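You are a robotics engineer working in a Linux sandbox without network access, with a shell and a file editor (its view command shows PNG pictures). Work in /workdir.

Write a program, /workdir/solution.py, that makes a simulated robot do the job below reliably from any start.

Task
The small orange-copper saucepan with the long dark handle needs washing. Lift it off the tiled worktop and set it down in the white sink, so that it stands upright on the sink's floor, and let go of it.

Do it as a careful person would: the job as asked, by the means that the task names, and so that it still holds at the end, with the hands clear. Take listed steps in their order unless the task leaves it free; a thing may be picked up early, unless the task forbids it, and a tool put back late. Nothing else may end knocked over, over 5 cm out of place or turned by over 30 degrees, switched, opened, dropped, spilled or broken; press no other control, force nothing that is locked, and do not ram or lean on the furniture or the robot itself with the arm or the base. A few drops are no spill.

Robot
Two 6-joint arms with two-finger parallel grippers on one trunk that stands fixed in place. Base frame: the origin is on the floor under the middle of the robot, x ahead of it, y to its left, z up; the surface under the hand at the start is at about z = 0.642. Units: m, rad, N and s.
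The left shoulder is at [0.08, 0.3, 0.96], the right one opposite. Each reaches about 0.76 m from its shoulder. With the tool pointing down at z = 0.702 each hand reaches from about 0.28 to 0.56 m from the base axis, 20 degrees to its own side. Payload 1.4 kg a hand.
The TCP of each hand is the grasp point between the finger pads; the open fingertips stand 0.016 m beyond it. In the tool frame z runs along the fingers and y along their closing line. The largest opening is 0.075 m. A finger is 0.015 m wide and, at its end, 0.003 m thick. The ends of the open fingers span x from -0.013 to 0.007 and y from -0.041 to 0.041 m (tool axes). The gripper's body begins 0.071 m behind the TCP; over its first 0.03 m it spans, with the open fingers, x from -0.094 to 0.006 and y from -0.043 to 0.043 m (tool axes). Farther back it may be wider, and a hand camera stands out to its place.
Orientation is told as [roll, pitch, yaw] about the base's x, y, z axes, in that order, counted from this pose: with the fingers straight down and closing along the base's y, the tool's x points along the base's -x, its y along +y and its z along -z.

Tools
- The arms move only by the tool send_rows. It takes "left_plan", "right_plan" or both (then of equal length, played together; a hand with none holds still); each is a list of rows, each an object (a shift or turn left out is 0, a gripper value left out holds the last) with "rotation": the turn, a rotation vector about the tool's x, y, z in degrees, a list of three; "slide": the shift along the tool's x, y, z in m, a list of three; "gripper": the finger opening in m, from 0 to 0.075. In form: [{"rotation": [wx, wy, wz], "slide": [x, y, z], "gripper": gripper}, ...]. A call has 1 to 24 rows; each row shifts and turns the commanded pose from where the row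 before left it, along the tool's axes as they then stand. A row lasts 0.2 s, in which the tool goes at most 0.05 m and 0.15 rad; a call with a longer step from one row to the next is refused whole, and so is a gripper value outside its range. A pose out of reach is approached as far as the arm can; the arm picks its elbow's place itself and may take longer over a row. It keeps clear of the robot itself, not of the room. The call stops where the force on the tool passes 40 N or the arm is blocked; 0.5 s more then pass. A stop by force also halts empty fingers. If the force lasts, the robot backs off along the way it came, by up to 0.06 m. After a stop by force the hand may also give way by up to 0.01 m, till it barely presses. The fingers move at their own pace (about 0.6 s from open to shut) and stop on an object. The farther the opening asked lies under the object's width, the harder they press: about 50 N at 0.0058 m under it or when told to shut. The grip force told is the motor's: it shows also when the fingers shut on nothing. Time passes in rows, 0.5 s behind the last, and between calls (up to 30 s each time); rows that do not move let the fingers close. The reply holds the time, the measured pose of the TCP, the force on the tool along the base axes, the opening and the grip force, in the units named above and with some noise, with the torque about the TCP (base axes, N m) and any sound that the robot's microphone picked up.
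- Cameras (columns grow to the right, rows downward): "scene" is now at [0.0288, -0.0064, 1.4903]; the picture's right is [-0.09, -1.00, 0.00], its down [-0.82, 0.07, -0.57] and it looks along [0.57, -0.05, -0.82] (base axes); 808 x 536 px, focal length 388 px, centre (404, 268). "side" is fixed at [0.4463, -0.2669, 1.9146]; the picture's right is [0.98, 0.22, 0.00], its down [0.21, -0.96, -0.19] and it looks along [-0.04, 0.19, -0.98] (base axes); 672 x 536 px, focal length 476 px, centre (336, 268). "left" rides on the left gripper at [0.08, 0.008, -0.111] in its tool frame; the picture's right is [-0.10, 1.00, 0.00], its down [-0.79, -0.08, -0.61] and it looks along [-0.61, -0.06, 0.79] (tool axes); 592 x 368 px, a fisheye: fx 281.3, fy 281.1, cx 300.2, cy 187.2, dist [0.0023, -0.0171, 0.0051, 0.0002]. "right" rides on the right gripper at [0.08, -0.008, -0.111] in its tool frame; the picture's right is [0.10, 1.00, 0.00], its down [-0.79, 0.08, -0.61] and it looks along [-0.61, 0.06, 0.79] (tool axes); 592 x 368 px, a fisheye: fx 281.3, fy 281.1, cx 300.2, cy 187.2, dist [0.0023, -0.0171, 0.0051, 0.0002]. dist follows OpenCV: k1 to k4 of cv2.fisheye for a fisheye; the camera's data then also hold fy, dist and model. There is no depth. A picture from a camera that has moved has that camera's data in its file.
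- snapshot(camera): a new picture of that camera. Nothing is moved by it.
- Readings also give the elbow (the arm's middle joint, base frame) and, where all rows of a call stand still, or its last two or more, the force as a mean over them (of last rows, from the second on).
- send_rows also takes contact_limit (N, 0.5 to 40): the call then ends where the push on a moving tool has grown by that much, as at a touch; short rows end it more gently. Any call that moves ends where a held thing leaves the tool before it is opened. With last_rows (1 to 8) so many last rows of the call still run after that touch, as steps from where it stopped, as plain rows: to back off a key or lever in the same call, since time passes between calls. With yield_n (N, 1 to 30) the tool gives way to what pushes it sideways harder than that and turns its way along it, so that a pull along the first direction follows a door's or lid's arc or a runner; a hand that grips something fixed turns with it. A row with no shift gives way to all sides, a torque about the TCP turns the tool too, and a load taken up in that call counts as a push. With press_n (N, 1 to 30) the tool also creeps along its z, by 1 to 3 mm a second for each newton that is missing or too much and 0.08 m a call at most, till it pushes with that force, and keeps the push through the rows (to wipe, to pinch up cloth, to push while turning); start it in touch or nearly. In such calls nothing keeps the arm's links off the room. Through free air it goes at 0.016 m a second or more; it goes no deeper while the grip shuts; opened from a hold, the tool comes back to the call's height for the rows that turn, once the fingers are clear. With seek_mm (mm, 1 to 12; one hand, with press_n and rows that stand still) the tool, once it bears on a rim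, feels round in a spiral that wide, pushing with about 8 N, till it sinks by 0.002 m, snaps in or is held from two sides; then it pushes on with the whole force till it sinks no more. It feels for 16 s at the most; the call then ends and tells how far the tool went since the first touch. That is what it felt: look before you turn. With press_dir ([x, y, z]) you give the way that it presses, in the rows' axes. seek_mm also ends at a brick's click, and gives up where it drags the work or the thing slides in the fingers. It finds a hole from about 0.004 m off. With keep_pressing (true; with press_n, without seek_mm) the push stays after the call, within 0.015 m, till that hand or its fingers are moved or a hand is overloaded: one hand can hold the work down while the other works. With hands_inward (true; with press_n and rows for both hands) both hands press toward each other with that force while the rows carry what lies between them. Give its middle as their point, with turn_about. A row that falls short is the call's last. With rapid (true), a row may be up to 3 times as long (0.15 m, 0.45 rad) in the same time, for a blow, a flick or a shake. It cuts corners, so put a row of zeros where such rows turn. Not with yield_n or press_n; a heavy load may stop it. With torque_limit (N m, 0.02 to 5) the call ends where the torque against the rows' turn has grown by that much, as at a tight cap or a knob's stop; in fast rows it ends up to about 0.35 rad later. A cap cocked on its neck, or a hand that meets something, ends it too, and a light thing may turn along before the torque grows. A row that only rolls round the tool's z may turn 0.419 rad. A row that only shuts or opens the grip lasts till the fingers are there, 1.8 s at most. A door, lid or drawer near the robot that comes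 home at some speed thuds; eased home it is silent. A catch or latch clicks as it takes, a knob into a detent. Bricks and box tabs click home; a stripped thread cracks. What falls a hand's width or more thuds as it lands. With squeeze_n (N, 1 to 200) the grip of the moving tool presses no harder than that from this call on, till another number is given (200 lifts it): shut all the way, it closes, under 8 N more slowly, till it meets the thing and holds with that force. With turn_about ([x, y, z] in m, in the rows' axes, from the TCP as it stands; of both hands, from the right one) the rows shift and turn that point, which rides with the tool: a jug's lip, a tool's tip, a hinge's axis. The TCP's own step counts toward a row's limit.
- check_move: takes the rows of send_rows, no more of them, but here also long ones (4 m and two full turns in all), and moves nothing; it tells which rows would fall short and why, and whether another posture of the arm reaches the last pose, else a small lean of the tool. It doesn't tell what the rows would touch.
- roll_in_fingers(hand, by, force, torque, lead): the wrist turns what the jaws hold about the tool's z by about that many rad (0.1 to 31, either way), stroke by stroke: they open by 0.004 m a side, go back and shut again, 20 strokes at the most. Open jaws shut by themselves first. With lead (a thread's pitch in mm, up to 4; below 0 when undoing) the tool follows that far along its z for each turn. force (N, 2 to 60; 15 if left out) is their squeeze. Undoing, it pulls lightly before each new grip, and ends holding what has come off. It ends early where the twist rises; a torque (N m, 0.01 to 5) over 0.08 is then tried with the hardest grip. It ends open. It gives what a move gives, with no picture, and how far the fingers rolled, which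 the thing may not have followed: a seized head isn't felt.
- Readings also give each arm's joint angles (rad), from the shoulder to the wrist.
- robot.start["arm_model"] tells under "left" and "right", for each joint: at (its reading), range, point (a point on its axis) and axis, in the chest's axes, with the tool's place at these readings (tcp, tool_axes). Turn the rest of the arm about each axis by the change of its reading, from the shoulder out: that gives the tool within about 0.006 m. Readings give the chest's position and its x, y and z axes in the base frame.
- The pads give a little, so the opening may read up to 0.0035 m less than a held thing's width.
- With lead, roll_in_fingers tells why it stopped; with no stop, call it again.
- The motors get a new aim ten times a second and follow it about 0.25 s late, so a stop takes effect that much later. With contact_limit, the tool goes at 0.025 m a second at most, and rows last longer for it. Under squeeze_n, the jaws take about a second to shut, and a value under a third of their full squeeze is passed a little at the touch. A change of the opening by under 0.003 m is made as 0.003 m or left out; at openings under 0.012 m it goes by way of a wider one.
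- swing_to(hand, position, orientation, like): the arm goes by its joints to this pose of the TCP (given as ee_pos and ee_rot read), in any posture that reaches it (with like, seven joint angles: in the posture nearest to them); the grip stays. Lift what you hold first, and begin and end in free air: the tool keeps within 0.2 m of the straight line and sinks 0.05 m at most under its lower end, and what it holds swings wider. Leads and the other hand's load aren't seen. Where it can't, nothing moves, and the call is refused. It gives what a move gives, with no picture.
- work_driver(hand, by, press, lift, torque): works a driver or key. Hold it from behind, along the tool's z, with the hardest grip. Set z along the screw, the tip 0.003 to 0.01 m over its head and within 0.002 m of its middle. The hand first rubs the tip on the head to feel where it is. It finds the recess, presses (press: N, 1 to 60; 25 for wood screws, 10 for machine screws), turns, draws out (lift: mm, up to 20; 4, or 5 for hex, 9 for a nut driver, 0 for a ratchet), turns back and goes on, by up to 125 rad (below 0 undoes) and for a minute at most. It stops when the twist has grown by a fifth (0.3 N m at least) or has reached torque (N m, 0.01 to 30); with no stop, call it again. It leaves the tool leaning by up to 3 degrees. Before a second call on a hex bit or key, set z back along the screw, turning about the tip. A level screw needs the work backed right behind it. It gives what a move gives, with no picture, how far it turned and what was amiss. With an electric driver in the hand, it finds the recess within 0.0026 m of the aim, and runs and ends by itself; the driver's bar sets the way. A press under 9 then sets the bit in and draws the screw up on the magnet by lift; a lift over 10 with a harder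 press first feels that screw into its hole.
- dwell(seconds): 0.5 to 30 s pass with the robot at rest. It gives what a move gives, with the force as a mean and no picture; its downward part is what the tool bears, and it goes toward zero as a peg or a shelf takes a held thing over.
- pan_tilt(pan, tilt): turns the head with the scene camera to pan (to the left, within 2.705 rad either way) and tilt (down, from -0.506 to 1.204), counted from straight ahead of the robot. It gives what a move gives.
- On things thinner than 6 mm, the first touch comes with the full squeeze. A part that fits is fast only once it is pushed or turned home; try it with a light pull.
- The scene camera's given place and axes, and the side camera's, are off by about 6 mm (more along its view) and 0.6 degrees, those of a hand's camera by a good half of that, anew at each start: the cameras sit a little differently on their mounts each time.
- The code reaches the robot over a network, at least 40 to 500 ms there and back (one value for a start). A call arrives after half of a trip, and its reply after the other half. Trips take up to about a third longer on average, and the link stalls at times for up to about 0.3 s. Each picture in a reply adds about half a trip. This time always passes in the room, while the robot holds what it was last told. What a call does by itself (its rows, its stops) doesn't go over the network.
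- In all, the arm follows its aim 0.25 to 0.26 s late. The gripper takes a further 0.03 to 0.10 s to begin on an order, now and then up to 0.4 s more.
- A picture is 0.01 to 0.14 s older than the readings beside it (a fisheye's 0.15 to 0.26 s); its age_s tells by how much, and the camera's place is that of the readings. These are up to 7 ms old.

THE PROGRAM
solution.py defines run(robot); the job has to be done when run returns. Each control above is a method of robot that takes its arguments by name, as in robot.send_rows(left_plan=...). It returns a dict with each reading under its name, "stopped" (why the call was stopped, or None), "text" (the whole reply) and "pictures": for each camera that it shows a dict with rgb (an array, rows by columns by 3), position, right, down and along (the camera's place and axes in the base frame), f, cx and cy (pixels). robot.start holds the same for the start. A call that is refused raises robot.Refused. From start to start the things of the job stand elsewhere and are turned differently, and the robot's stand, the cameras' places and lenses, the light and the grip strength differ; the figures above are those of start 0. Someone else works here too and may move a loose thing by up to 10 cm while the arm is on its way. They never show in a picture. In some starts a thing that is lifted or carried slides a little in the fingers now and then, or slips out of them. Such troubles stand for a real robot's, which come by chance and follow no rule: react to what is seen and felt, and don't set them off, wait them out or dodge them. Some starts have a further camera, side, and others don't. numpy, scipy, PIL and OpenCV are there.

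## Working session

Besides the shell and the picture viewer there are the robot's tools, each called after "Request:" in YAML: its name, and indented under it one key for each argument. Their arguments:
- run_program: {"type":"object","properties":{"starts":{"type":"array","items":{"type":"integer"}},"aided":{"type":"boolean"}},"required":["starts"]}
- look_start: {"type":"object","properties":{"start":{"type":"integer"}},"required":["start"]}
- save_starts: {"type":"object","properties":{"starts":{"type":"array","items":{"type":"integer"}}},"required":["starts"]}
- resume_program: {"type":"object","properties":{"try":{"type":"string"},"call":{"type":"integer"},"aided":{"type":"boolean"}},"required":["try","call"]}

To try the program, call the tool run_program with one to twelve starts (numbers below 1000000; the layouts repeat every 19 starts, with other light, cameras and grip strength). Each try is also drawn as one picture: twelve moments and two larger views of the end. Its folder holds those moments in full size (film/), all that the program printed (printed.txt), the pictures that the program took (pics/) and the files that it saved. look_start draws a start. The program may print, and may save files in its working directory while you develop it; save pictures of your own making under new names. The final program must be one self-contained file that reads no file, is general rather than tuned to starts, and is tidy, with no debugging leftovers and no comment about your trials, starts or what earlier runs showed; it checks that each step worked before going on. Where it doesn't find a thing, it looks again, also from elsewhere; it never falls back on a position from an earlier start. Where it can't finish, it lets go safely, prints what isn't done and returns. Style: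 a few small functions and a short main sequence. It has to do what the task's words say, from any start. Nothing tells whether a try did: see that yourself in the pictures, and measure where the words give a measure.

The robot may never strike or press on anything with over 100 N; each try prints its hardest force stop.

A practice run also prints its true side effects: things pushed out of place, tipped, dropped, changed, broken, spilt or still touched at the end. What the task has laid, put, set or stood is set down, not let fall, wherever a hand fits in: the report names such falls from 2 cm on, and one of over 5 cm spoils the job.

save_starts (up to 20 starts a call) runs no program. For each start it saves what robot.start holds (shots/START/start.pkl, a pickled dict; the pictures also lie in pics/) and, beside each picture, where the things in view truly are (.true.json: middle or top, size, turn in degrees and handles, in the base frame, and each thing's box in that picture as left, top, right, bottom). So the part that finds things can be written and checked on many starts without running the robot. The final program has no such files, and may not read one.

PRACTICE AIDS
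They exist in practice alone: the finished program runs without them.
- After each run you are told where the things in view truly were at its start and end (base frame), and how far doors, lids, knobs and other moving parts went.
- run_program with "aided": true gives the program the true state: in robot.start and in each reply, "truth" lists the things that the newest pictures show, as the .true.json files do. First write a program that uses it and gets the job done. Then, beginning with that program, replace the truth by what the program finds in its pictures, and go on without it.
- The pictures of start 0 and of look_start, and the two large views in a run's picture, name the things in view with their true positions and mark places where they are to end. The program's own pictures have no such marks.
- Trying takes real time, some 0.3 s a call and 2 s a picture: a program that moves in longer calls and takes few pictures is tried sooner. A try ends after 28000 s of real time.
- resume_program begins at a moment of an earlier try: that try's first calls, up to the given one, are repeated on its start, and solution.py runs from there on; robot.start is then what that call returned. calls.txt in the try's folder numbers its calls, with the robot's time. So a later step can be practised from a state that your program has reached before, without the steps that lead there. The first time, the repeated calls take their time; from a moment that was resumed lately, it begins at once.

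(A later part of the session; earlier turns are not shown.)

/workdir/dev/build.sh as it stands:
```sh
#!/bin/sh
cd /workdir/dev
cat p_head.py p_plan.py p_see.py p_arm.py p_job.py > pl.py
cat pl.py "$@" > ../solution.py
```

```bash
cd /workdir/dev; ./build.sh; wc -l ../solution.py; cat ../solution.py
```

```text
703 ../solution.py
"""Put the copper saucepan into the sink.

The pan is pinched by its wall, which keeps it level (by the handle it swings down).
Where no single arm reaches both the pan and the sink's floor, the left one first
sets it on the worktop's corner beside the sink, and the right one takes it from there.

A pan or the sink is placed by (x, y, direction); a hand by (x, y, z, yaw, lean).
"""
from collections import namedtuple
from contextlib import suppress
from functools import cache
from itertools import product

import cv2
import numpy as np
from scipy.spatial.transform import Rotation

# The kitchen, with the middle of the sink as the origin of x and y.
WORKTOP_Z, SINK_FLOOR_Z, APRON_Z = 0.86, 0.642, 0.62
SINK_INNER, SINK_OUTER = np.array([0.188, 0.324]), np.array([0.22, 0.355])
SAFE = np.array([-0.14, 0.41])  # the pan is lifted this far in, clear of the worktop's edges
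CORNER = np.array([[-0.14, 0.415], [-0.08, 0.44]])  # between these the pan changes hands
COUNTER = np.array([  # boxes: lowest and highest corner
    [[-0.23, -2, 0], [-0.188, 2, 0.86]], [[0.188, -2, 0], [0.5, 2, 0.86]],
    [[-0.23, 0.324, 0], [0.5, 2, 0.86]], [[-0.23, -2, 0], [0.5, -0.324, 0.86]]])
FITTINGS = np.array([
    [[0.02, 0.665, 0], [0.5, 2, 1.06]], [[-0.01, 0.73, 0], [0.5, 0.77, 1.04]],  # appliances
    [[0.07, -0.02, 1.09], [0.5, 0.02, 1.35]], [[0.24, -0.13, 0], [0.5, 0.2, 1.0]],  # tap
    [[-0.12, -2, 0], [0.5, -0.44, 1.02]], [[0.4, -2, 0], [0.5, 2, 2]]])  # dish rack, wall

# The pan. Its handle is given by (distance from the pan's axis, height).
PAN_RADIUS, WALL_RADIUS, PAN_HEIGHT = 0.07, 0.0665, 0.078
HANDLE = np.array([[0.075, 0.067], [0.11, 0.086], [0.24, 0.104]])
LOOKS = np.array([[0, 0], [-0.35, 0.6], [-0.8, 0], [-0.2, -0.25]])  # brightness and redness of its parts

# The robot. The hand is covered by balls (x, y, z, radius) in the tool frame.
ARM_BASE = {"left": np.array([0.06, 0.3, 0.96]), "right": np.array([0.06, -0.3, 0.96])}
UPPER_ARM, FOREARM, WRIST_LINK = 0.264, 0.2523, 0.0738
WRIST_IN_TOOL = np.array([-0.044, 0, -0.1665])
HAND_BALLS = np.array(
    [[x, s * y, z, r] for s in (1, -1) for x, y, z, r in
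     [(-0.005, 0.04, -0.01, 0.012), (-0.02, 0.048, -0.055, 0.024), (-0.065, 0.05, -0.08, 0.028)]]
    + [[-0.044, 0, -0.095, 0.05], [-0.044, 0, -0.16, 0.042],
       [0.04, 0, -0.12, 0.014], [0.085, 0, -0.115, 0.024]])
OPEN = 0.075
EMPTY, THICKEST = 0.001, 0.014  # between these openings the fingers hold the pan's wall
LEANS, UPRIGHT_LEAN = np.radians([15, 25, 35, 45, 52]), np.radians(27)

GRIP_DEPTH = 0.042  # from the pan's rim to the TCP, along the fingers
MOST_SLIDE = 0.018
LIFT = 0.045
HOVER = 0.095  # height of the open hand over its gripping place
AMPLE, ENOUGH, LEAST = 0.045, 0.025, 0.005  # clearances

PLAIN = 0.5  # the score from which a thing counts as seen
UPRIGHT = np.radians(15)  # the most tilt, the camera's own error included

Grip = namedtuple("Grip", "hand side lean turn")
Plan = namedtuple("Plan", "margin grip goal floor")
FOLDED = (0.27, 1.06, 0.0, 0.5)  # distance, z, yaw and lean of a hand that is drawn in
LOOKOUT = (0.36, 1.03, 0.0, 0.15)  # the same of a hand that looks round
CLEAR_Z = 0.99  # from this height on a hand passes over the pan
HEAD_POSES = [(0.0, 0.95), (-0.35, 1.05), (0.4, 0.9)]
CARRY_PACE = 0.04
ATTEMPTS = 12


# ---------------------------------------------------------------- geometry

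def wrap(angle):
    return (angle + np.pi) % (2 * np.pi) - np.pi


def vector(*parts):
    return np.stack(np.broadcast_arrays(*parts), -1).astype(float)


def unit(vectors):
    return vectors / (np.linalg.norm(vectors, axis=-1, keepdims=True) + 1e-12)


def grid(*axes):
    return np.array(list(product(*axes)), float)


def to_base(place, points):
    """Points given in the frame of a pan or the sink, in the base frame."""
    x, y, a = np.moveaxis(np.asarray(place)[..., None, :], -1, 0)
    u, v, w = np.moveaxis(points, -1, 0)
    return vector(x + u * np.cos(a) - v * np.sin(a), y + u * np.sin(a) + v * np.cos(a), w)


def to_local(place, points):
    x, y, a = place
    u, v = points[..., 0] - x, points[..., 1] - y
    return vector(u * np.cos(a) + v * np.sin(a), v * np.cos(a) - u * np.sin(a), points[..., 2])


def tool_axes(poses):
    """Rotation matrices of hand poses; a positive lean points the fingers outward."""
    yaw, lean = poses[..., 3], poses[..., 4]
    x = vector(-np.cos(yaw) * np.cos(lean), -np.sin(yaw) * np.cos(lean), -np.sin(lean))
    y = vector(-np.sin(yaw), np.cos(yaw), 0)
    return np.stack([x, y, np.cross(x, y)], -1)


def above(poses, height):
    return poses + [0, 0, height, 0, 0]


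def grip_pose(grip, pans, bottom):
    """The hand's pose that holds a pan whose bottom is at the given height."""
    yaw = pans[..., 2] + grip.turn
    out = grip.side * WALL_RADIUS
    return vector(pans[..., 0] - out * np.sin(yaw), pans[..., 1] + out * np.cos(yaw),
                  bottom + PAN_HEIGHT - GRIP_DEPTH * np.cos(grip.lean), yaw, grip.lean)


def held_pan(grip, poses):
    """The pan's place when the hand holds it at these poses."""
    yaw, out = poses[..., 3], grip.side * WALL_RADIUS
    return vector(poses[..., 0] + out * np.sin(yaw), poses[..., 1] - out * np.cos(yaw),
                  yaw - grip.turn)


def hover_pose(poses, part=1.0):
    """The pose from which the open hand goes to a grip, or a part of the way there."""
    back = 0.6 * HOVER * np.tan(poses[..., 4])
    yaw = poses[..., 3]
    return poses + part * vector(-back * np.cos(yaw), -back * np.sin(yaw), HOVER, 0, 0)


def to_polar(hand, pose):
    """A pose as (bearing, distance, z, yaw from the bearing, lean) about the arm's base."""
    dx, dy = pose[:2] - ARM_BASE[hand][:2]
    bearing = np.arctan2(dy, dx)
    return np.array([bearing, np.hypot(dx, dy), pose[2], wrap(pose[3] - bearing), pose[4]])


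def from_polar(hand, polar):
    bearing, distance, z, yaw, lean = np.moveaxis(np.asarray(polar), -1, 0)
    x, y, _ = ARM_BASE[hand]
    return vector(x + distance * np.cos(bearing), y + distance * np.sin(bearing),
                  z, bearing + yaw, lean)


def arc(hand, start, end, steps):
    """The poses on the way from start to end, swinging about the arm's base."""
    return from_polar(hand, np.linspace(to_polar(hand, start), to_polar(hand, end), steps + 1)[1:])


# ---------------------------------------------------------------- planning

def clearance(sink, balls, boxes):
    """Least distance between a set of balls and the boxes."""
    points = to_local(sink, balls)[..., None, :]
    beyond = np.maximum(boxes[:, 0] - points, points - boxes[:, 1])
    distance = np.linalg.norm(np.maximum(beyond, 0), axis=-1).min(-1)
    return (distance - balls[..., 3]).min(-1)


def with_radius(points, radius):
    return vector(*np.moveaxis(points, -1, 0), radius)


def hand_balls(poses):
    offsets = np.einsum("...ij,nj->...ni", tool_axes(poses), HAND_BALLS[:, :3])
    return with_radius(poses[..., None, :3] + offsets, HAND_BALLS[:, 3])


def handle_points(count):
    along = np.linspace(HANDLE[0, 0], HANDLE[-1, 0], count)
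    return vector(along, 0, np.interp(along, *HANDLE.T))


def pan_balls(pans, bottom):
    """One ball for the pan's body, then those of its handle."""
    points = np.vstack([[0, 0, PAN_HEIGHT / 2], handle_points(9)]) + [0, 0, bottom]
    return with_radius(to_base(pans, points), np.r_[PAN_RADIUS, np.full(9, 0.008)])


def solve_arm(hand, poses):
    """Margin to the ends of the arm's reach, and balls round its wrist and forearm."""
    axes, up = tool_axes(poses), np.array([0, 0, 1.0])
    wrist = poses[..., :3] + axes @ WRIST_IN_TOOL - ARM_BASE[hand]
    out = wrist * [1, 1, 0] / np.linalg.norm(wrist[..., :2], axis=-1, keepdims=True)
    pitch = np.arctan2((axes[..., 2] * out).sum(-1), axes[..., 2, 2]) % (2 * np.pi)
    sin, cos = np.sin(pitch)[..., None], np.cos(pitch)[..., None]
    motor = sin * up - cos * out
    roll = np.arctan2((motor * axes[..., 1]).sum(-1), -(motor * axes[..., 0]).sum(-1))
    knuckle = wrist - WRIST_LINK * (sin * out + cos * up)
    far, high = (knuckle * out).sum(-1) - 0.02, knuckle[..., 2]
    span = np.hypot(far, high)
    cosine = (span ** 2 + FOREARM ** 2 - UPPER_ARM ** 2) / (2 * span * FOREARM)
    forearm = np.arctan2(far, high) + np.arccos(np.clip(cosine, -1, 1))
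    bend = pitch - forearm - 0.2404
    margin = np.min([2 * (UPPER_ARM + FOREARM - 0.003 - span), span - 0.14,
                     0.4 * (1.536 - abs(bend)), 0.2 * (2.059 - abs(roll))], 0)
    along = np.sin(forearm)[..., None] * out + np.cos(forearm)[..., None] * up
    points = np.stack([wrist + 0.06 * motor, knuckle, knuckle - 0.08 * along,
                       knuckle - 0.16 * along], -2)
    return margin, with_radius(points + ARM_BASE[hand], 0.042)


def within_reach(hand, pose):
    """The pose, drawn in a little if the arm cannot reach it."""
    poses = from_polar(hand, to_polar(hand, pose) - vector(0, np.arange(0, 0.08, 0.005), 0, 0, 0))
    return poses[np.argmax(solve_arm(hand, poses)[0] > LEAST)]


def arm_margin(hand, poses, sink):
    reach, balls = solve_arm(hand, poses)
    balls = np.concatenate([balls, hand_balls(poses)], -2)
    return np.minimum(reach, clearance(sink, balls, np.vstack([COUNTER, FITTINGS])))


def handle_margin(grip):
    """How far the hand stays from the pan's handle on its way to this grip."""
    pan = np.zeros(3)
    pose = grip_pose(grip, pan, 0)
    hand = np.vstack([hand_balls(hover_pose(pose, part)) for part in (0, 0.25, 0.5, 1)])[:, None]
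    handle = pan_balls(pan, 0)[1:]
    distance = np.linalg.norm(hand[..., :3] - handle[:, :3], axis=-1)
    return (distance - hand[..., 3] - handle[:, 3]).min()


def raised_pose(grip, pans, floor, sink):
    """The hand's pose with the pan just lifted off the worktop, or over its place in the sink."""
    if floor < WORKTOP_Z:
        return grip_pose(grip, pans, WORKTOP_Z + LIFT)
    poses = hover_pose(grip_pose(grip, pans, WORKTOP_Z), LIFT / HOVER)
    held = held_pan(grip, poses)
    safe = np.maximum(to_local(sink, held), [*SAFE, 0])
    shift = (to_base(sink, safe) - held).reshape(held.shape)
    return poses + vector(shift[..., 0], shift[..., 1], 0, 0, 0)


def station_margin(grip, pans, floor, sink):
    """Margin for taking up or setting down the pan at each of these places."""
    over, low = raised_pose(grip, pans, floor, sink), grip_pose(grip, pans, floor)
    poses = [over, low, hover_pose(low)]
    if floor < WORKTOP_Z:
        poses += [(over + low) / 2, above(hover_pose(low), 0.1)]
    return arm_margin(grip.hand, np.array(poses), sink).min(0)


def carry_margin(grip, pan, goal, floor, sink):
    """Margin on the way from the pan's place to the goal."""
    way = arc(grip.hand, raised_pose(grip, pan, WORKTOP_Z, sink),
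              raised_pose(grip, goal, floor, sink), 12)
    pans = held_pan(grip, way)
    load = clearance(sink, pan_balls(pans, WORKTOP_Z + LIFT), FITTINGS).min()
    at_start = clearance(sink, pan_balls(pan, WORKTOP_Z), FITTINGS)
    edge = to_local(sink, pans)[:, 0].min() - SAFE[0] + AMPLE
    return min(arm_margin(grip.hand, way, sink).min(), load + max(0, AMPLE - at_start), edge)


def awkwardness(grip):
    """The hold is best with upright fingers and the handle's weight in line with them."""
    return 0.02 * abs(grip.lean - UPRIGHT_LEAN) + 0.012 * abs(np.cos(grip.turn))


def worth(plan):
    return plan.margin - awkwardness(plan.grip) if plan else -1


class Planner:
    """Finds the grip and the goal that keep the most room all the way."""

    def __init__(self, sink):
        self.sink = sink
        turns = np.radians(np.arange(-180, 180, 10))
        grips = sorted((Grip(*g) for g in product(ARM_BASE, (1, -1), LEANS, turns)), key=awkwardness)
        self.grips = {grip: margin for grip in grips if (margin := handle_margin(grip)) > LEAST}
        self.floor = self.floor_places(turns)
        self.corner = self.corner_places(turns)

    def floor_places(self, turns):
        """Places on the sink's floor, rated by their room to the walls and by nearness."""
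        local = grid(np.linspace(-0.06, 0.06, 7), np.linspace(0.21, -0.18, 14), turns)
        places = to_base(self.sink, local) + [0, 0, self.sink[2]]
        balls = pan_balls(places, SINK_FLOOR_Z)
        margin = np.min([clearance(self.sink, balls[:, :1], COUNTER),
                         0.4 * clearance(self.sink, balls[:, 1:], COUNTER),
                         AMPLE - 0.05 * (0.18 - local[:, 1])], 0)
        return places[margin > ENOUGH], margin[margin > ENOUGH]

    def corner_places(self, turns):
        """Places on the worktop's corner, with the worth of the right arm's way on from there."""
        near = to_base(self.sink, vector(*CORNER.T, 0))[0]
        stretch = np.linalg.norm((near - ARM_BASE["right"])[:2])
        x, y = (np.interp(stretch, [0.52, 0.58], ends[::-1]) for ends in CORNER.T)
        places = to_base(self.sink, vector(x, y, turns)) + [0, 0, self.sink[2]]
        return places, np.array([worth(self.best("right", pan, SINK_FLOOR_Z)) for pan in places])

    @cache
    def goals(self, grip, floor):
        """The few best places at which this grip sets the pan down, with their margins."""
        places, margin = self.floor if floor < WORKTOP_Z else self.corner
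        near = solve_arm(grip.hand, raised_pose(grip, places, floor, self.sink))[0] > LEAST
        places = places[near]
        margin = np.minimum(margin[near], station_margin(grip, places, floor, self.sink))
        return [(places[k], margin[k]) for k in np.argsort(-margin)[:8]]

    def best(self, hand, pan, floor):
        """This hand's best plan from the pan's place to the given floor, or None."""
        best = None
        for grip in (g for g in self.grips if g.hand == hand):
            pick = min(self.grips[grip], station_margin(grip, pan, WORKTOP_Z, self.sink), AMPLE)
            if pick < LEAST or pick - awkwardness(grip) <= worth(best):
                continue
            for goal, place in self.goals(grip, floor):
                carry = carry_margin(grip, pan, goal, floor, self.sink)
                plan = Plan(min(pick, place, carry), grip, goal, floor)
                if plan.margin > LEAST and worth(plan) > worth(best):
                    best = plan
                if carry >= min(pick, place):
                    break
        return best

    def choose(self, pan, detours):
        """Straight into the sink, unless the corner is safer; each detour has to gain more."""
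        direct = max((self.best(hand, pan, SINK_FLOOR_Z) for hand in ARM_BASE), key=worth)
        if worth(direct) >= ENOUGH:
            return direct
        corner, gain = self.best("left", pan, WORKTOP_Z), LEAST + 0.01 * max(detours - 1, 0)
        return corner if corner and corner.margin > worth(direct) + gain else direct


# ---------------------------------------------------------------- seeing

class View:
    """A picture as two maps, brightness and redness, that can be read at points in the room."""
< truncated lines 336-362 >
...score(start + scale * moves)
            start = start + scale * moves[scores.argmax()]
            if scores.argmax() == 0:
                break
    return start, scores.max()


def sink_score(view, sinks, gap):
    """How much paler the sink is than what lies to its left and right, behind and under it.

    A fourth number lifts each sink, which takes up a part of the camera's error.
    """
    along, shades = np.linspace(-0.85, 0.85, 30), []
    for out in (-gap, gap):
        x, y = SINK_OUTER + out
        outline = np.vstack([
            vector(along * x, y, WORKTOP_Z), vector(along * x, -y, WORKTOP_Z),
            vector(x, along * y, WORKTOP_Z), vector(-SINK_OUTER[0], along * y, APRON_Z - 2 * out)])
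        shades.append(view.at(to_base(sinks[:, :3], outline) + vector(0, 0, sinks[:, 3:])))
    paler = np.nan_to_num(np.tanh((shades[0] - shades[1]) @ [1, -10]))
    sides = paler.reshape(len(sinks), 4, -1).mean(-1)
    return (sides.mean(-1) + sides.min(-1)) / 2


def fit_sink(view):
    """The sink's place, or None."""
    sinks = grid(np.arange(0.35, 0.8, 0.015), np.arange(-0.65, 0.15, 0.015),
                 np.linspace(-0.3, 0.3, 13), [0])
    sink = sinks[sink_score(view, sinks, 0.016).argmax()]
    for gap in (0.012, 0.006):
        sink, score = climb(lambda near: sink_score(view, near, gap), sink, [0.01, 0.01, 0.02, 0.01])
    return sink[:3] if score > PLAIN else None


def pan_parts(eye, rays):
    """What each ray meets, in the pan's frame: 0 nothing, 1 outer wall, 2 inner wall, 3 floor."""
    flat = (rays[..., :2] ** 2).sum(-1) + 1e-12
    nearest = -(eye[..., :2] * rays[..., :2]).sum(-1) / flat
    squared = nearest ** 2 - ((eye[..., :2] ** 2).sum(-1) - WALL_RADIUS ** 2) / flat
    half = np.sqrt(np.maximum(squared, 0))
    enters, leaves = eye[..., 2] + rays[..., 2] * np.maximum([nearest - half, nearest + half], 0)
    return np.select([(squared < 0) | (enters < 0.005), enters < PAN_HEIGHT,
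                      leaves > PAN_HEIGHT, leaves > 0.005], [0, 1, 0, 2], 3)


def pan_score(view, bodies, size):
    """How well the picture matches pans given by the middle of the bottom and two small tilts.

    A square of size x size rays is cast at each pan. Wherever two of them meet different
    parts of it, the picture should change between them the way those parts' looks do.
    """
    turns = Rotation.from_rotvec(vector(*bodies[:, 3:].T, 0)).as_matrix()
    sight = (bodies[:, :3] + turns[..., 2] * PAN_HEIGHT / 2 - view.eye)[:, None, None]
    across = unit(np.cross(sight, view.camera["down"]))
    spread = np.linspace(-0.115, 0.115, size)[:, None]
    rays = sight + spread[:, None] * across + spread * unit(np.cross(sight, across))
    eye = ((view.eye - bodies[:, :3])[:, None] @ turns)[:, None]
    seen, due = view.at(view.eye + rays), LOOKS[pan_parts(eye, rays @ turns[:, None])]
    total = count = 0
    for lag, axis in product((1, size // 10), (1, 2)):
        change, expected = (a[:, lag:] - a[:, :-lag] for a in (seen.swapaxes(1, axis), due.swapaxes(1, axis)))
        agreement = np.tanh(3 * (change * unit(expected)).sum(-1))
        total += np.nansum(agreement, (1, 2)) / lag
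        count += (expected.any(-1) * np.where(np.isnan(agreement), 0.3, 1)).sum((1, 2)) / lag
    return total / np.maximum(count, 1)


def fit_body(view, places):
    """The middle of the pan's bottom, if it is seen upright at or near one of these places."""
    bodies = np.pad(places, [(0, 0), (0, 2)])
    start = bodies[pan_score(view, bodies, 20).argmax()]
    body, score = climb(lambda near: pan_score(view, near, 30), start, [0.005] * 3 + [0.05] * 2)
    if score < PLAIN or np.hypot(*body[3:]) > UPRIGHT:
        return None
    return body[:3] + Rotation.from_rotvec([*body[3:], 0]).apply([0, 0, 0.05]) - [0, 0, 0.05]


def fit_handle(view, body):
    """The direction in which a dark rod leaves the pan's body, or None."""
    pans = vector(*body[:2], np.radians(np.arange(-180, 180, 1.5)))
    rod, left, right = (view.at(to_base(pans, handle_points(18)[1:] + [0, side, body[2]]))
                        for side in (0, 0.017, -0.017))
    darker = np.minimum((left - rod).sum(-1), (right - rod).sum(-1))
    scores = np.nan_to_num(np.tanh(darker / 0.4)).mean(-1)
    return pans[scores.argmax(), 2] if scores.max() > PLAIN else None


# ---------------------------------------------------------------- moving

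class Trouble(Exception):
    """A step did not work as planned."""


class Arm:
    """One arm. Its command is the pose aimed at plus an allowance for its sag under a load."""

    def __init__(self, robot, hand):
        self.robot, self.hand, self.reply = robot, hand, robot.start
        self.reset()

    def read(self, name):
        return self.reply[f"{self.hand}_{name}"]

    def view(self):
        return View(self.robot.snapshot(camera=self.hand)["pictures"][self.hand])

    def measured(self):
        """The hand's pose and its axes, as read."""
        turn = Rotation.from_euler("xyz", self.read("ee_rot"))
        yaw, pitch, _ = turn.as_euler("ZYX")
        return np.r_[self.read("ee_pos"), yaw, -pitch], turn.as_matrix() @ np.diag([-1, 1, -1])

    def reset(self):
        self.aim, axes = self.measured()
        self.command, self.allowance = (self.aim[:3], axes), np.zeros(6)

    def error(self):
        return self.measured()[0][:3] - self.aim[:3]

    def sag(self):
        """The shift and turn, in tool axes, from where the hand is to its command."""
        pose, axes = self.measured()
        turn = Rotation.from_matrix(axes.T @ self.command[1]).as_rotvec()
        return np.r_[(self.command[0] - pose[:3]) @ axes, turn]

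    def holds_wall(self):
        return EMPTY < self.read("finger_gap") < THICKEST

    def send(self, rows):
        """Play the rows; tells whether all of them were reached."""
        try:
            self.reply = self.robot.send_rows(**{f"{self.hand}_plan": rows})
        except self.robot.Refused as refusal:
            self.reset()
            raise Trouble(refusal) from None
        reached = not self.reply["stopped"] and "out of reach" not in self.reply["text"]
        if not reached:
            self.reset()
        if self.reply["stopped"]:
            raise Trouble(self.reply["stopped"])
        return reached

    def commands(self, pose, allowance, steps):
        way = np.vstack([self.aim, arc(self.hand, self.aim, pose, steps)])
        extra, axes = np.linspace(self.allowance, allowance, steps + 1), tool_axes(way)
        return (way[:, :3] + np.einsum("nij,nj->ni", axes, extra[:, :3]),
                axes @ Rotation.from_rotvec(extra[:, 3:]).as_matrix())

    def rows_to(self, pose, allowance, pace):
        points, axes = self.commands(pose, allowance, 20)
        turns = Rotation.from_matrix(axes[:-1].transpose(0, 2, 1) @ axes[1:]).magnitude()
        length = 20 * max(np.linalg.norm(np.diff(points, axis=0), axis=1).max(), 0.29 * turns.max())
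        points, axes = self.commands(pose, allowance, int(length / pace) + 1)
        rows = []
        for point, frame in zip(points[1:], axes[1:]):
            last_point, last_frame = self.command
            turn = Rotation.from_matrix(last_frame.T @ frame).as_rotvec(degrees=True)
            rows.append({"slide": ((point - last_point) @ last_frame).tolist(), "rotation": turn.tolist()})
            self.command = point, frame
        self.aim, self.allowance = pose, allowance
        return rows

    def move(self, *poses, pace=0.03, loaded=False):
        """Swing through the poses, by about pace (m) a row. A load's sag grows with the distance."""
        sag, rows = loaded * self.sag() / to_polar(self.hand, self.aim)[1], []
        for pose in (within_reach(self.hand, pose) for pose in poses):
            rows += self.rows_to(pose, sag * to_polar(self.hand, pose)[1], pace)
        reached = all(self.send(rows[first:first + 24]) for first in range(0, len(rows), 24))
        if not reached and np.linalg.norm(self.aim[:3] - poses[-1][:3]) > 0.04:
            raise Trouble(f"the {self.hand} arm fell short")

    def rise(self, height):
        self.move(above(self.aim, height), pace=0.012)

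    def fingers(self, opening):
        self.send([{"gripper": opening}, {}, {}])

    def swing(self, bearing):
        """Draw the hand in, high over the worktop, and turn it to this bearing."""
        now = to_polar(self.hand, self.aim)[0]
        self.move(from_polar(self.hand, [now, *FOLDED]), from_polar(self.hand, [bearing, *FOLDED]))

    def park(self):
        """Rise clear of the pan, then go aside, out of the head camera's view."""
        if self.aim[2] < CLEAR_Z:
            self.move(np.r_[self.aim[:2], CLEAR_Z, self.aim[3], max(self.aim[4], 0.35)], pace=0.02)
        self.swing(np.sign(ARM_BASE[self.hand][1]) * 1.15)
        self.fingers(OPEN)
        self.reset()


# ---------------------------------------------------------------- the job

def views(robot, arms):
    """Views of the worktop and the sink from one place after another."""
    for pan, tilt in HEAD_POSES:
        robot.pan_tilt(pan=pan, tilt=tilt)
        yield View(robot.snapshot(camera="scene")["pictures"]["scene"])
    for arm, bearing in product(arms.values(), (-0.25, 0.3)):
        arm.swing(bearing)
        arm.move(from_polar(arm.hand, [bearing, *LOOKOUT]))
        view = arm.view()
        arm.park()
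        yield view


def find_sink(robot, arms):
    for view in views(robot, arms):
        if (sink := fit_sink(view)) is not None:
            return sink
    raise Trouble("the sink was not found")


def find_pan(robot, arms, sink):
    """The pan's place, and the height of the worktop or sink floor that it stands on."""
    places = to_base(sink, np.vstack([
        grid(np.arange(-0.24, 0.3, 0.012), np.arange(0.33, 1.0, 0.012), [WORKTOP_Z]),
        grid(np.arange(-0.12, 0.13, 0.012), np.arange(-0.26, 0.27, 0.012), [SINK_FLOOR_Z])]))
    for view in views(robot, arms):
        body = fit_body(view, places)
        for floor in (WORKTOP_Z, SINK_FLOOR_Z):
            if body is not None and abs(body[2] - floor) < 0.05:
                body = view.eye + (body - view.eye) * (floor - view.eye[2]) / (body[2] - view.eye[2])
                if (direction := fit_handle(view, body)) is not None:
                    return np.r_[body[:2], direction], floor
    raise Trouble("it was not seen standing upright anywhere")


def take_hold(arm, grip, pan):
    """Pinch the pan's wall, steered by the hand's camera."""
    body = np.r_[pan[:2], WORKTOP_Z]
    arm.swing(to_polar(arm.hand, grip_pose(grip, pan, WORKTOP_Z))[0])
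    for part, leeway in ((1, 0.05), (1, 0.015), (0.1, 0.025)):
        arm.move(hover_pose(grip_pose(grip, pan, body[2]), part), pace=0.015 if part < 1 else 0.03)
        expected, body = body, fit_body(arm.view(), body + grid(*[np.linspace(-leeway, leeway, 9)] * 3))
        if body is None or np.linalg.norm((body - expected)[:2]) > leeway:
            raise Trouble("the pan is not where it was")
        pan = np.r_[body[:2], pan[2]]
    arm.move(grip_pose(grip, pan, body[2]) - np.r_[np.clip(arm.error(), -0.01, 0.01), 0, 0], pace=0.012)
    arm.fingers(0)
    if not arm.holds_wall():
        raise Trouble("the fingers missed the pan's wall")


def lift(arm, raised):
    """Raise the hand, allowing more and more for its sag, until the pan hangs free."""
    arm.move(arc(arm.hand, arm.aim, raised, 2)[0], pace=0.015)
    for _ in range(4):
        arm.move(raised, pace=0.015, loaded=True)
        if not arm.holds_wall():
            raise Trouble("the pan slipped out")
        if arm.error()[2] > -0.008:
            return


def check_hold(arm, grip):
    """The hand's camera has to show the pan level and deep in the fingers."""
    pose, beside = arm.measured()[0], np.linspace(-0.016, 0.016, 5)
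    due = np.r_[held_pan(grip, pose)[:2], pose[2] - grip_pose(grip, np.zeros(3), 0)[2]]
    body = fit_body(arm.view(), due + grid(beside, beside, np.linspace(-0.048, 0.016, 9)))
    if body is None or body[2] < due[2] - MOST_SLIDE:
        raise Trouble("the pan slid in the fingers")


def lower_until_borne(arm):
    """Lower the held pan until something takes its weight off the arm."""
    arm.move(arm.aim, pace=0.012)
    while arm.holds_wall() and arm.error()[2] < 0.004 and arm.aim[2] > SINK_FLOOR_Z - 0.02:
        arm.rise(-0.008)
    if arm.error()[2] > 0.012:
        arm.rise(arm.error()[2] - 0.006)


def set_down(arm, raised, low):
    """Carry the pan over its place and down, slowing toward the end, until it rests there."""
    arm.move(raised, above(low, LIFT), above(low, 0.025), above(low, 0.01), pace=CARRY_PACE, loaded=True)
    arm.move(low, pace=0.012)
    lower_until_borne(arm)
    if not arm.holds_wall():
        raise Trouble("the pan left the fingers")
    if arm.aim[2] > low[2] + 0.05:
        raise Trouble("the pan is caught on something")


def let_go(arm):
    """Open the fingers once the pan rests, and take the hand away."""
    if arm.holds_wall():
        with suppress(Trouble):
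            lower_until_borne(arm)
    if arm.read("finger_gap") > EMPTY:
        arm.fingers(OPEN)
    if arm.aim[2] < CLEAR_Z:
        arm.move(hover_pose(arm.aim), pace=0.015)
    arm.park()


def transfer(arm, plan, pan, sink):
    """Take the pan from the worktop to the plan's goal; if the way is barred, put it back."""
    grip = plan.grip
    take_hold(arm, grip, pan)
    taken = arm.measured()[0]
    offset = (taken - grip_pose(grip, pan, WORKTOP_Z))[:3]
    raised = raised_pose(grip, pan, WORKTOP_Z, sink) + np.r_[offset, 0, 0]
    lift(arm, raised)
    check_hold(arm, grip)
    try:
        set_down(arm, above(raised_pose(grip, plan.goal, plan.floor, sink), offset[2]),
                 above(grip_pose(grip, plan.goal, plan.floor), offset[2]))
    except Trouble:
        if arm.holds_wall():
            lift(arm, above(arm.aim, raised[2] - arm.aim[2]))
            set_down(arm, raised, taken)
        raise


def put_pan_in_sink(robot, arms):
    for arm in arms.values():
        arm.park()
    sink = find_sink(robot, arms)
    planner, detours = Planner(sink), 0
    for attempts_left in reversed(range(ATTEMPTS + 1)):
        pan, floor = find_pan(robot, arms, sink)
        if floor == SINK_FLOOR_Z:
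            return
        plan = planner.choose(pan, detours)
        if plan is None or not attempts_left:
            raise Trouble("no safe way to carry it was found")
        arm = arms[plan.grip.hand]
        try:
            transfer(arm, plan, pan, sink)
            detours += 1
        except Trouble as trouble:
            print(f"Starting afresh: {trouble}.")
            del planner.grips[plan.grip]
        let_go(arm)


def run(robot):
    arms = {hand: Arm(robot, hand) for hand in ARM_BASE}
    try:
        put_pan_in_sink(robot, arms)
        print("The saucepan stands upright in the sink.")
    except (Trouble, robot.Refused) as trouble:
        print(f"Not done: the saucepan does not stand in the sink ({trouble}).")
```

```bash
cd /workdir/dev; sed -n 330,366p ../solution.py; awk 'length>100 {print FILENAME": "FNR": "length}' p_head.py p_plan.py p_see.py p_arm.py p_job.py; python3 -m pyflakes ../solution.py 2>&1 | head; cp ../solution.py ../dev/solution_ctx3_clean.py
```

```text
# ---------------------------------------------------------------- seeing

class View:
    """A picture as two maps, brightness and redness, that can be read at points in the room."""

    def __init__(self, picture):
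        self.camera, self.eye = picture, np.asarray(picture["position"])
        red, green, blue = np.log(cv2.GaussianBlur(picture["rgb"], (0, 0), 0.8) + 8.0).transpose(2, 0, 1)
        self.maps = vector((red + green) / 2, red - 0.7 * green - 0.3 * blue)

    def at(self, points):
        """The maps' values at these points; NaN outside the picture."""
        camera, (rows, columns) = self.camera, self.maps.shape[:2]
        x, y, z = ((points - self.eye) @ camera[axis] for axis in ("right", "down", "along"))
        if camera.get("model") == "fisheye":
            off = np.hypot(x, y) + 1e-9
            angle = np.minimum(np.arctan2(off, z), 1.5)
            scale = camera["f"] * angle * np.polyval([*camera["dist"][::-1], 1], angle ** 2) / off
        else:
            scale = camera["f"] / np.maximum(z, 1e-3)
        column, row = np.rint([camera["cx"] + scale * x, camera["cy"] + scale * y]).astype(int)
        inside = (row >= 0) & (row < rows) & (column >= 0) & (column < columns)
        return np.where(inside[..., None], self.maps[row * inside, column * inside], np.nan)


def climb(score, start, steps):
    """The best-scoring place near the start, and its score."""
    moves = np.vstack([0 * start, grid(*[(-1, 0, 1)] * len(start))]) * steps
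    for scale in (1, 0.5, 0.25):
        for _ in range(6):
            scores = score(start + scale * moves)
            start = start + scale * moves[scores.argmax()]
            if scores.argmax() == 0:
                break
    return start, scores.max()


p_head.py: 34: 105
p_plan.py: 208: 101
p_see.py: 10: 105
p_see.py: 63: 101
p_see.py: 93: 110
p_arm.py: 73: 107
p_arm.py: 79: 101
p_job.py: 34: 101
p_job.py: 46: 104
p_job.py: 50: 104
p_job.py: 87: 105
python3.13: No module named pyflakes
```

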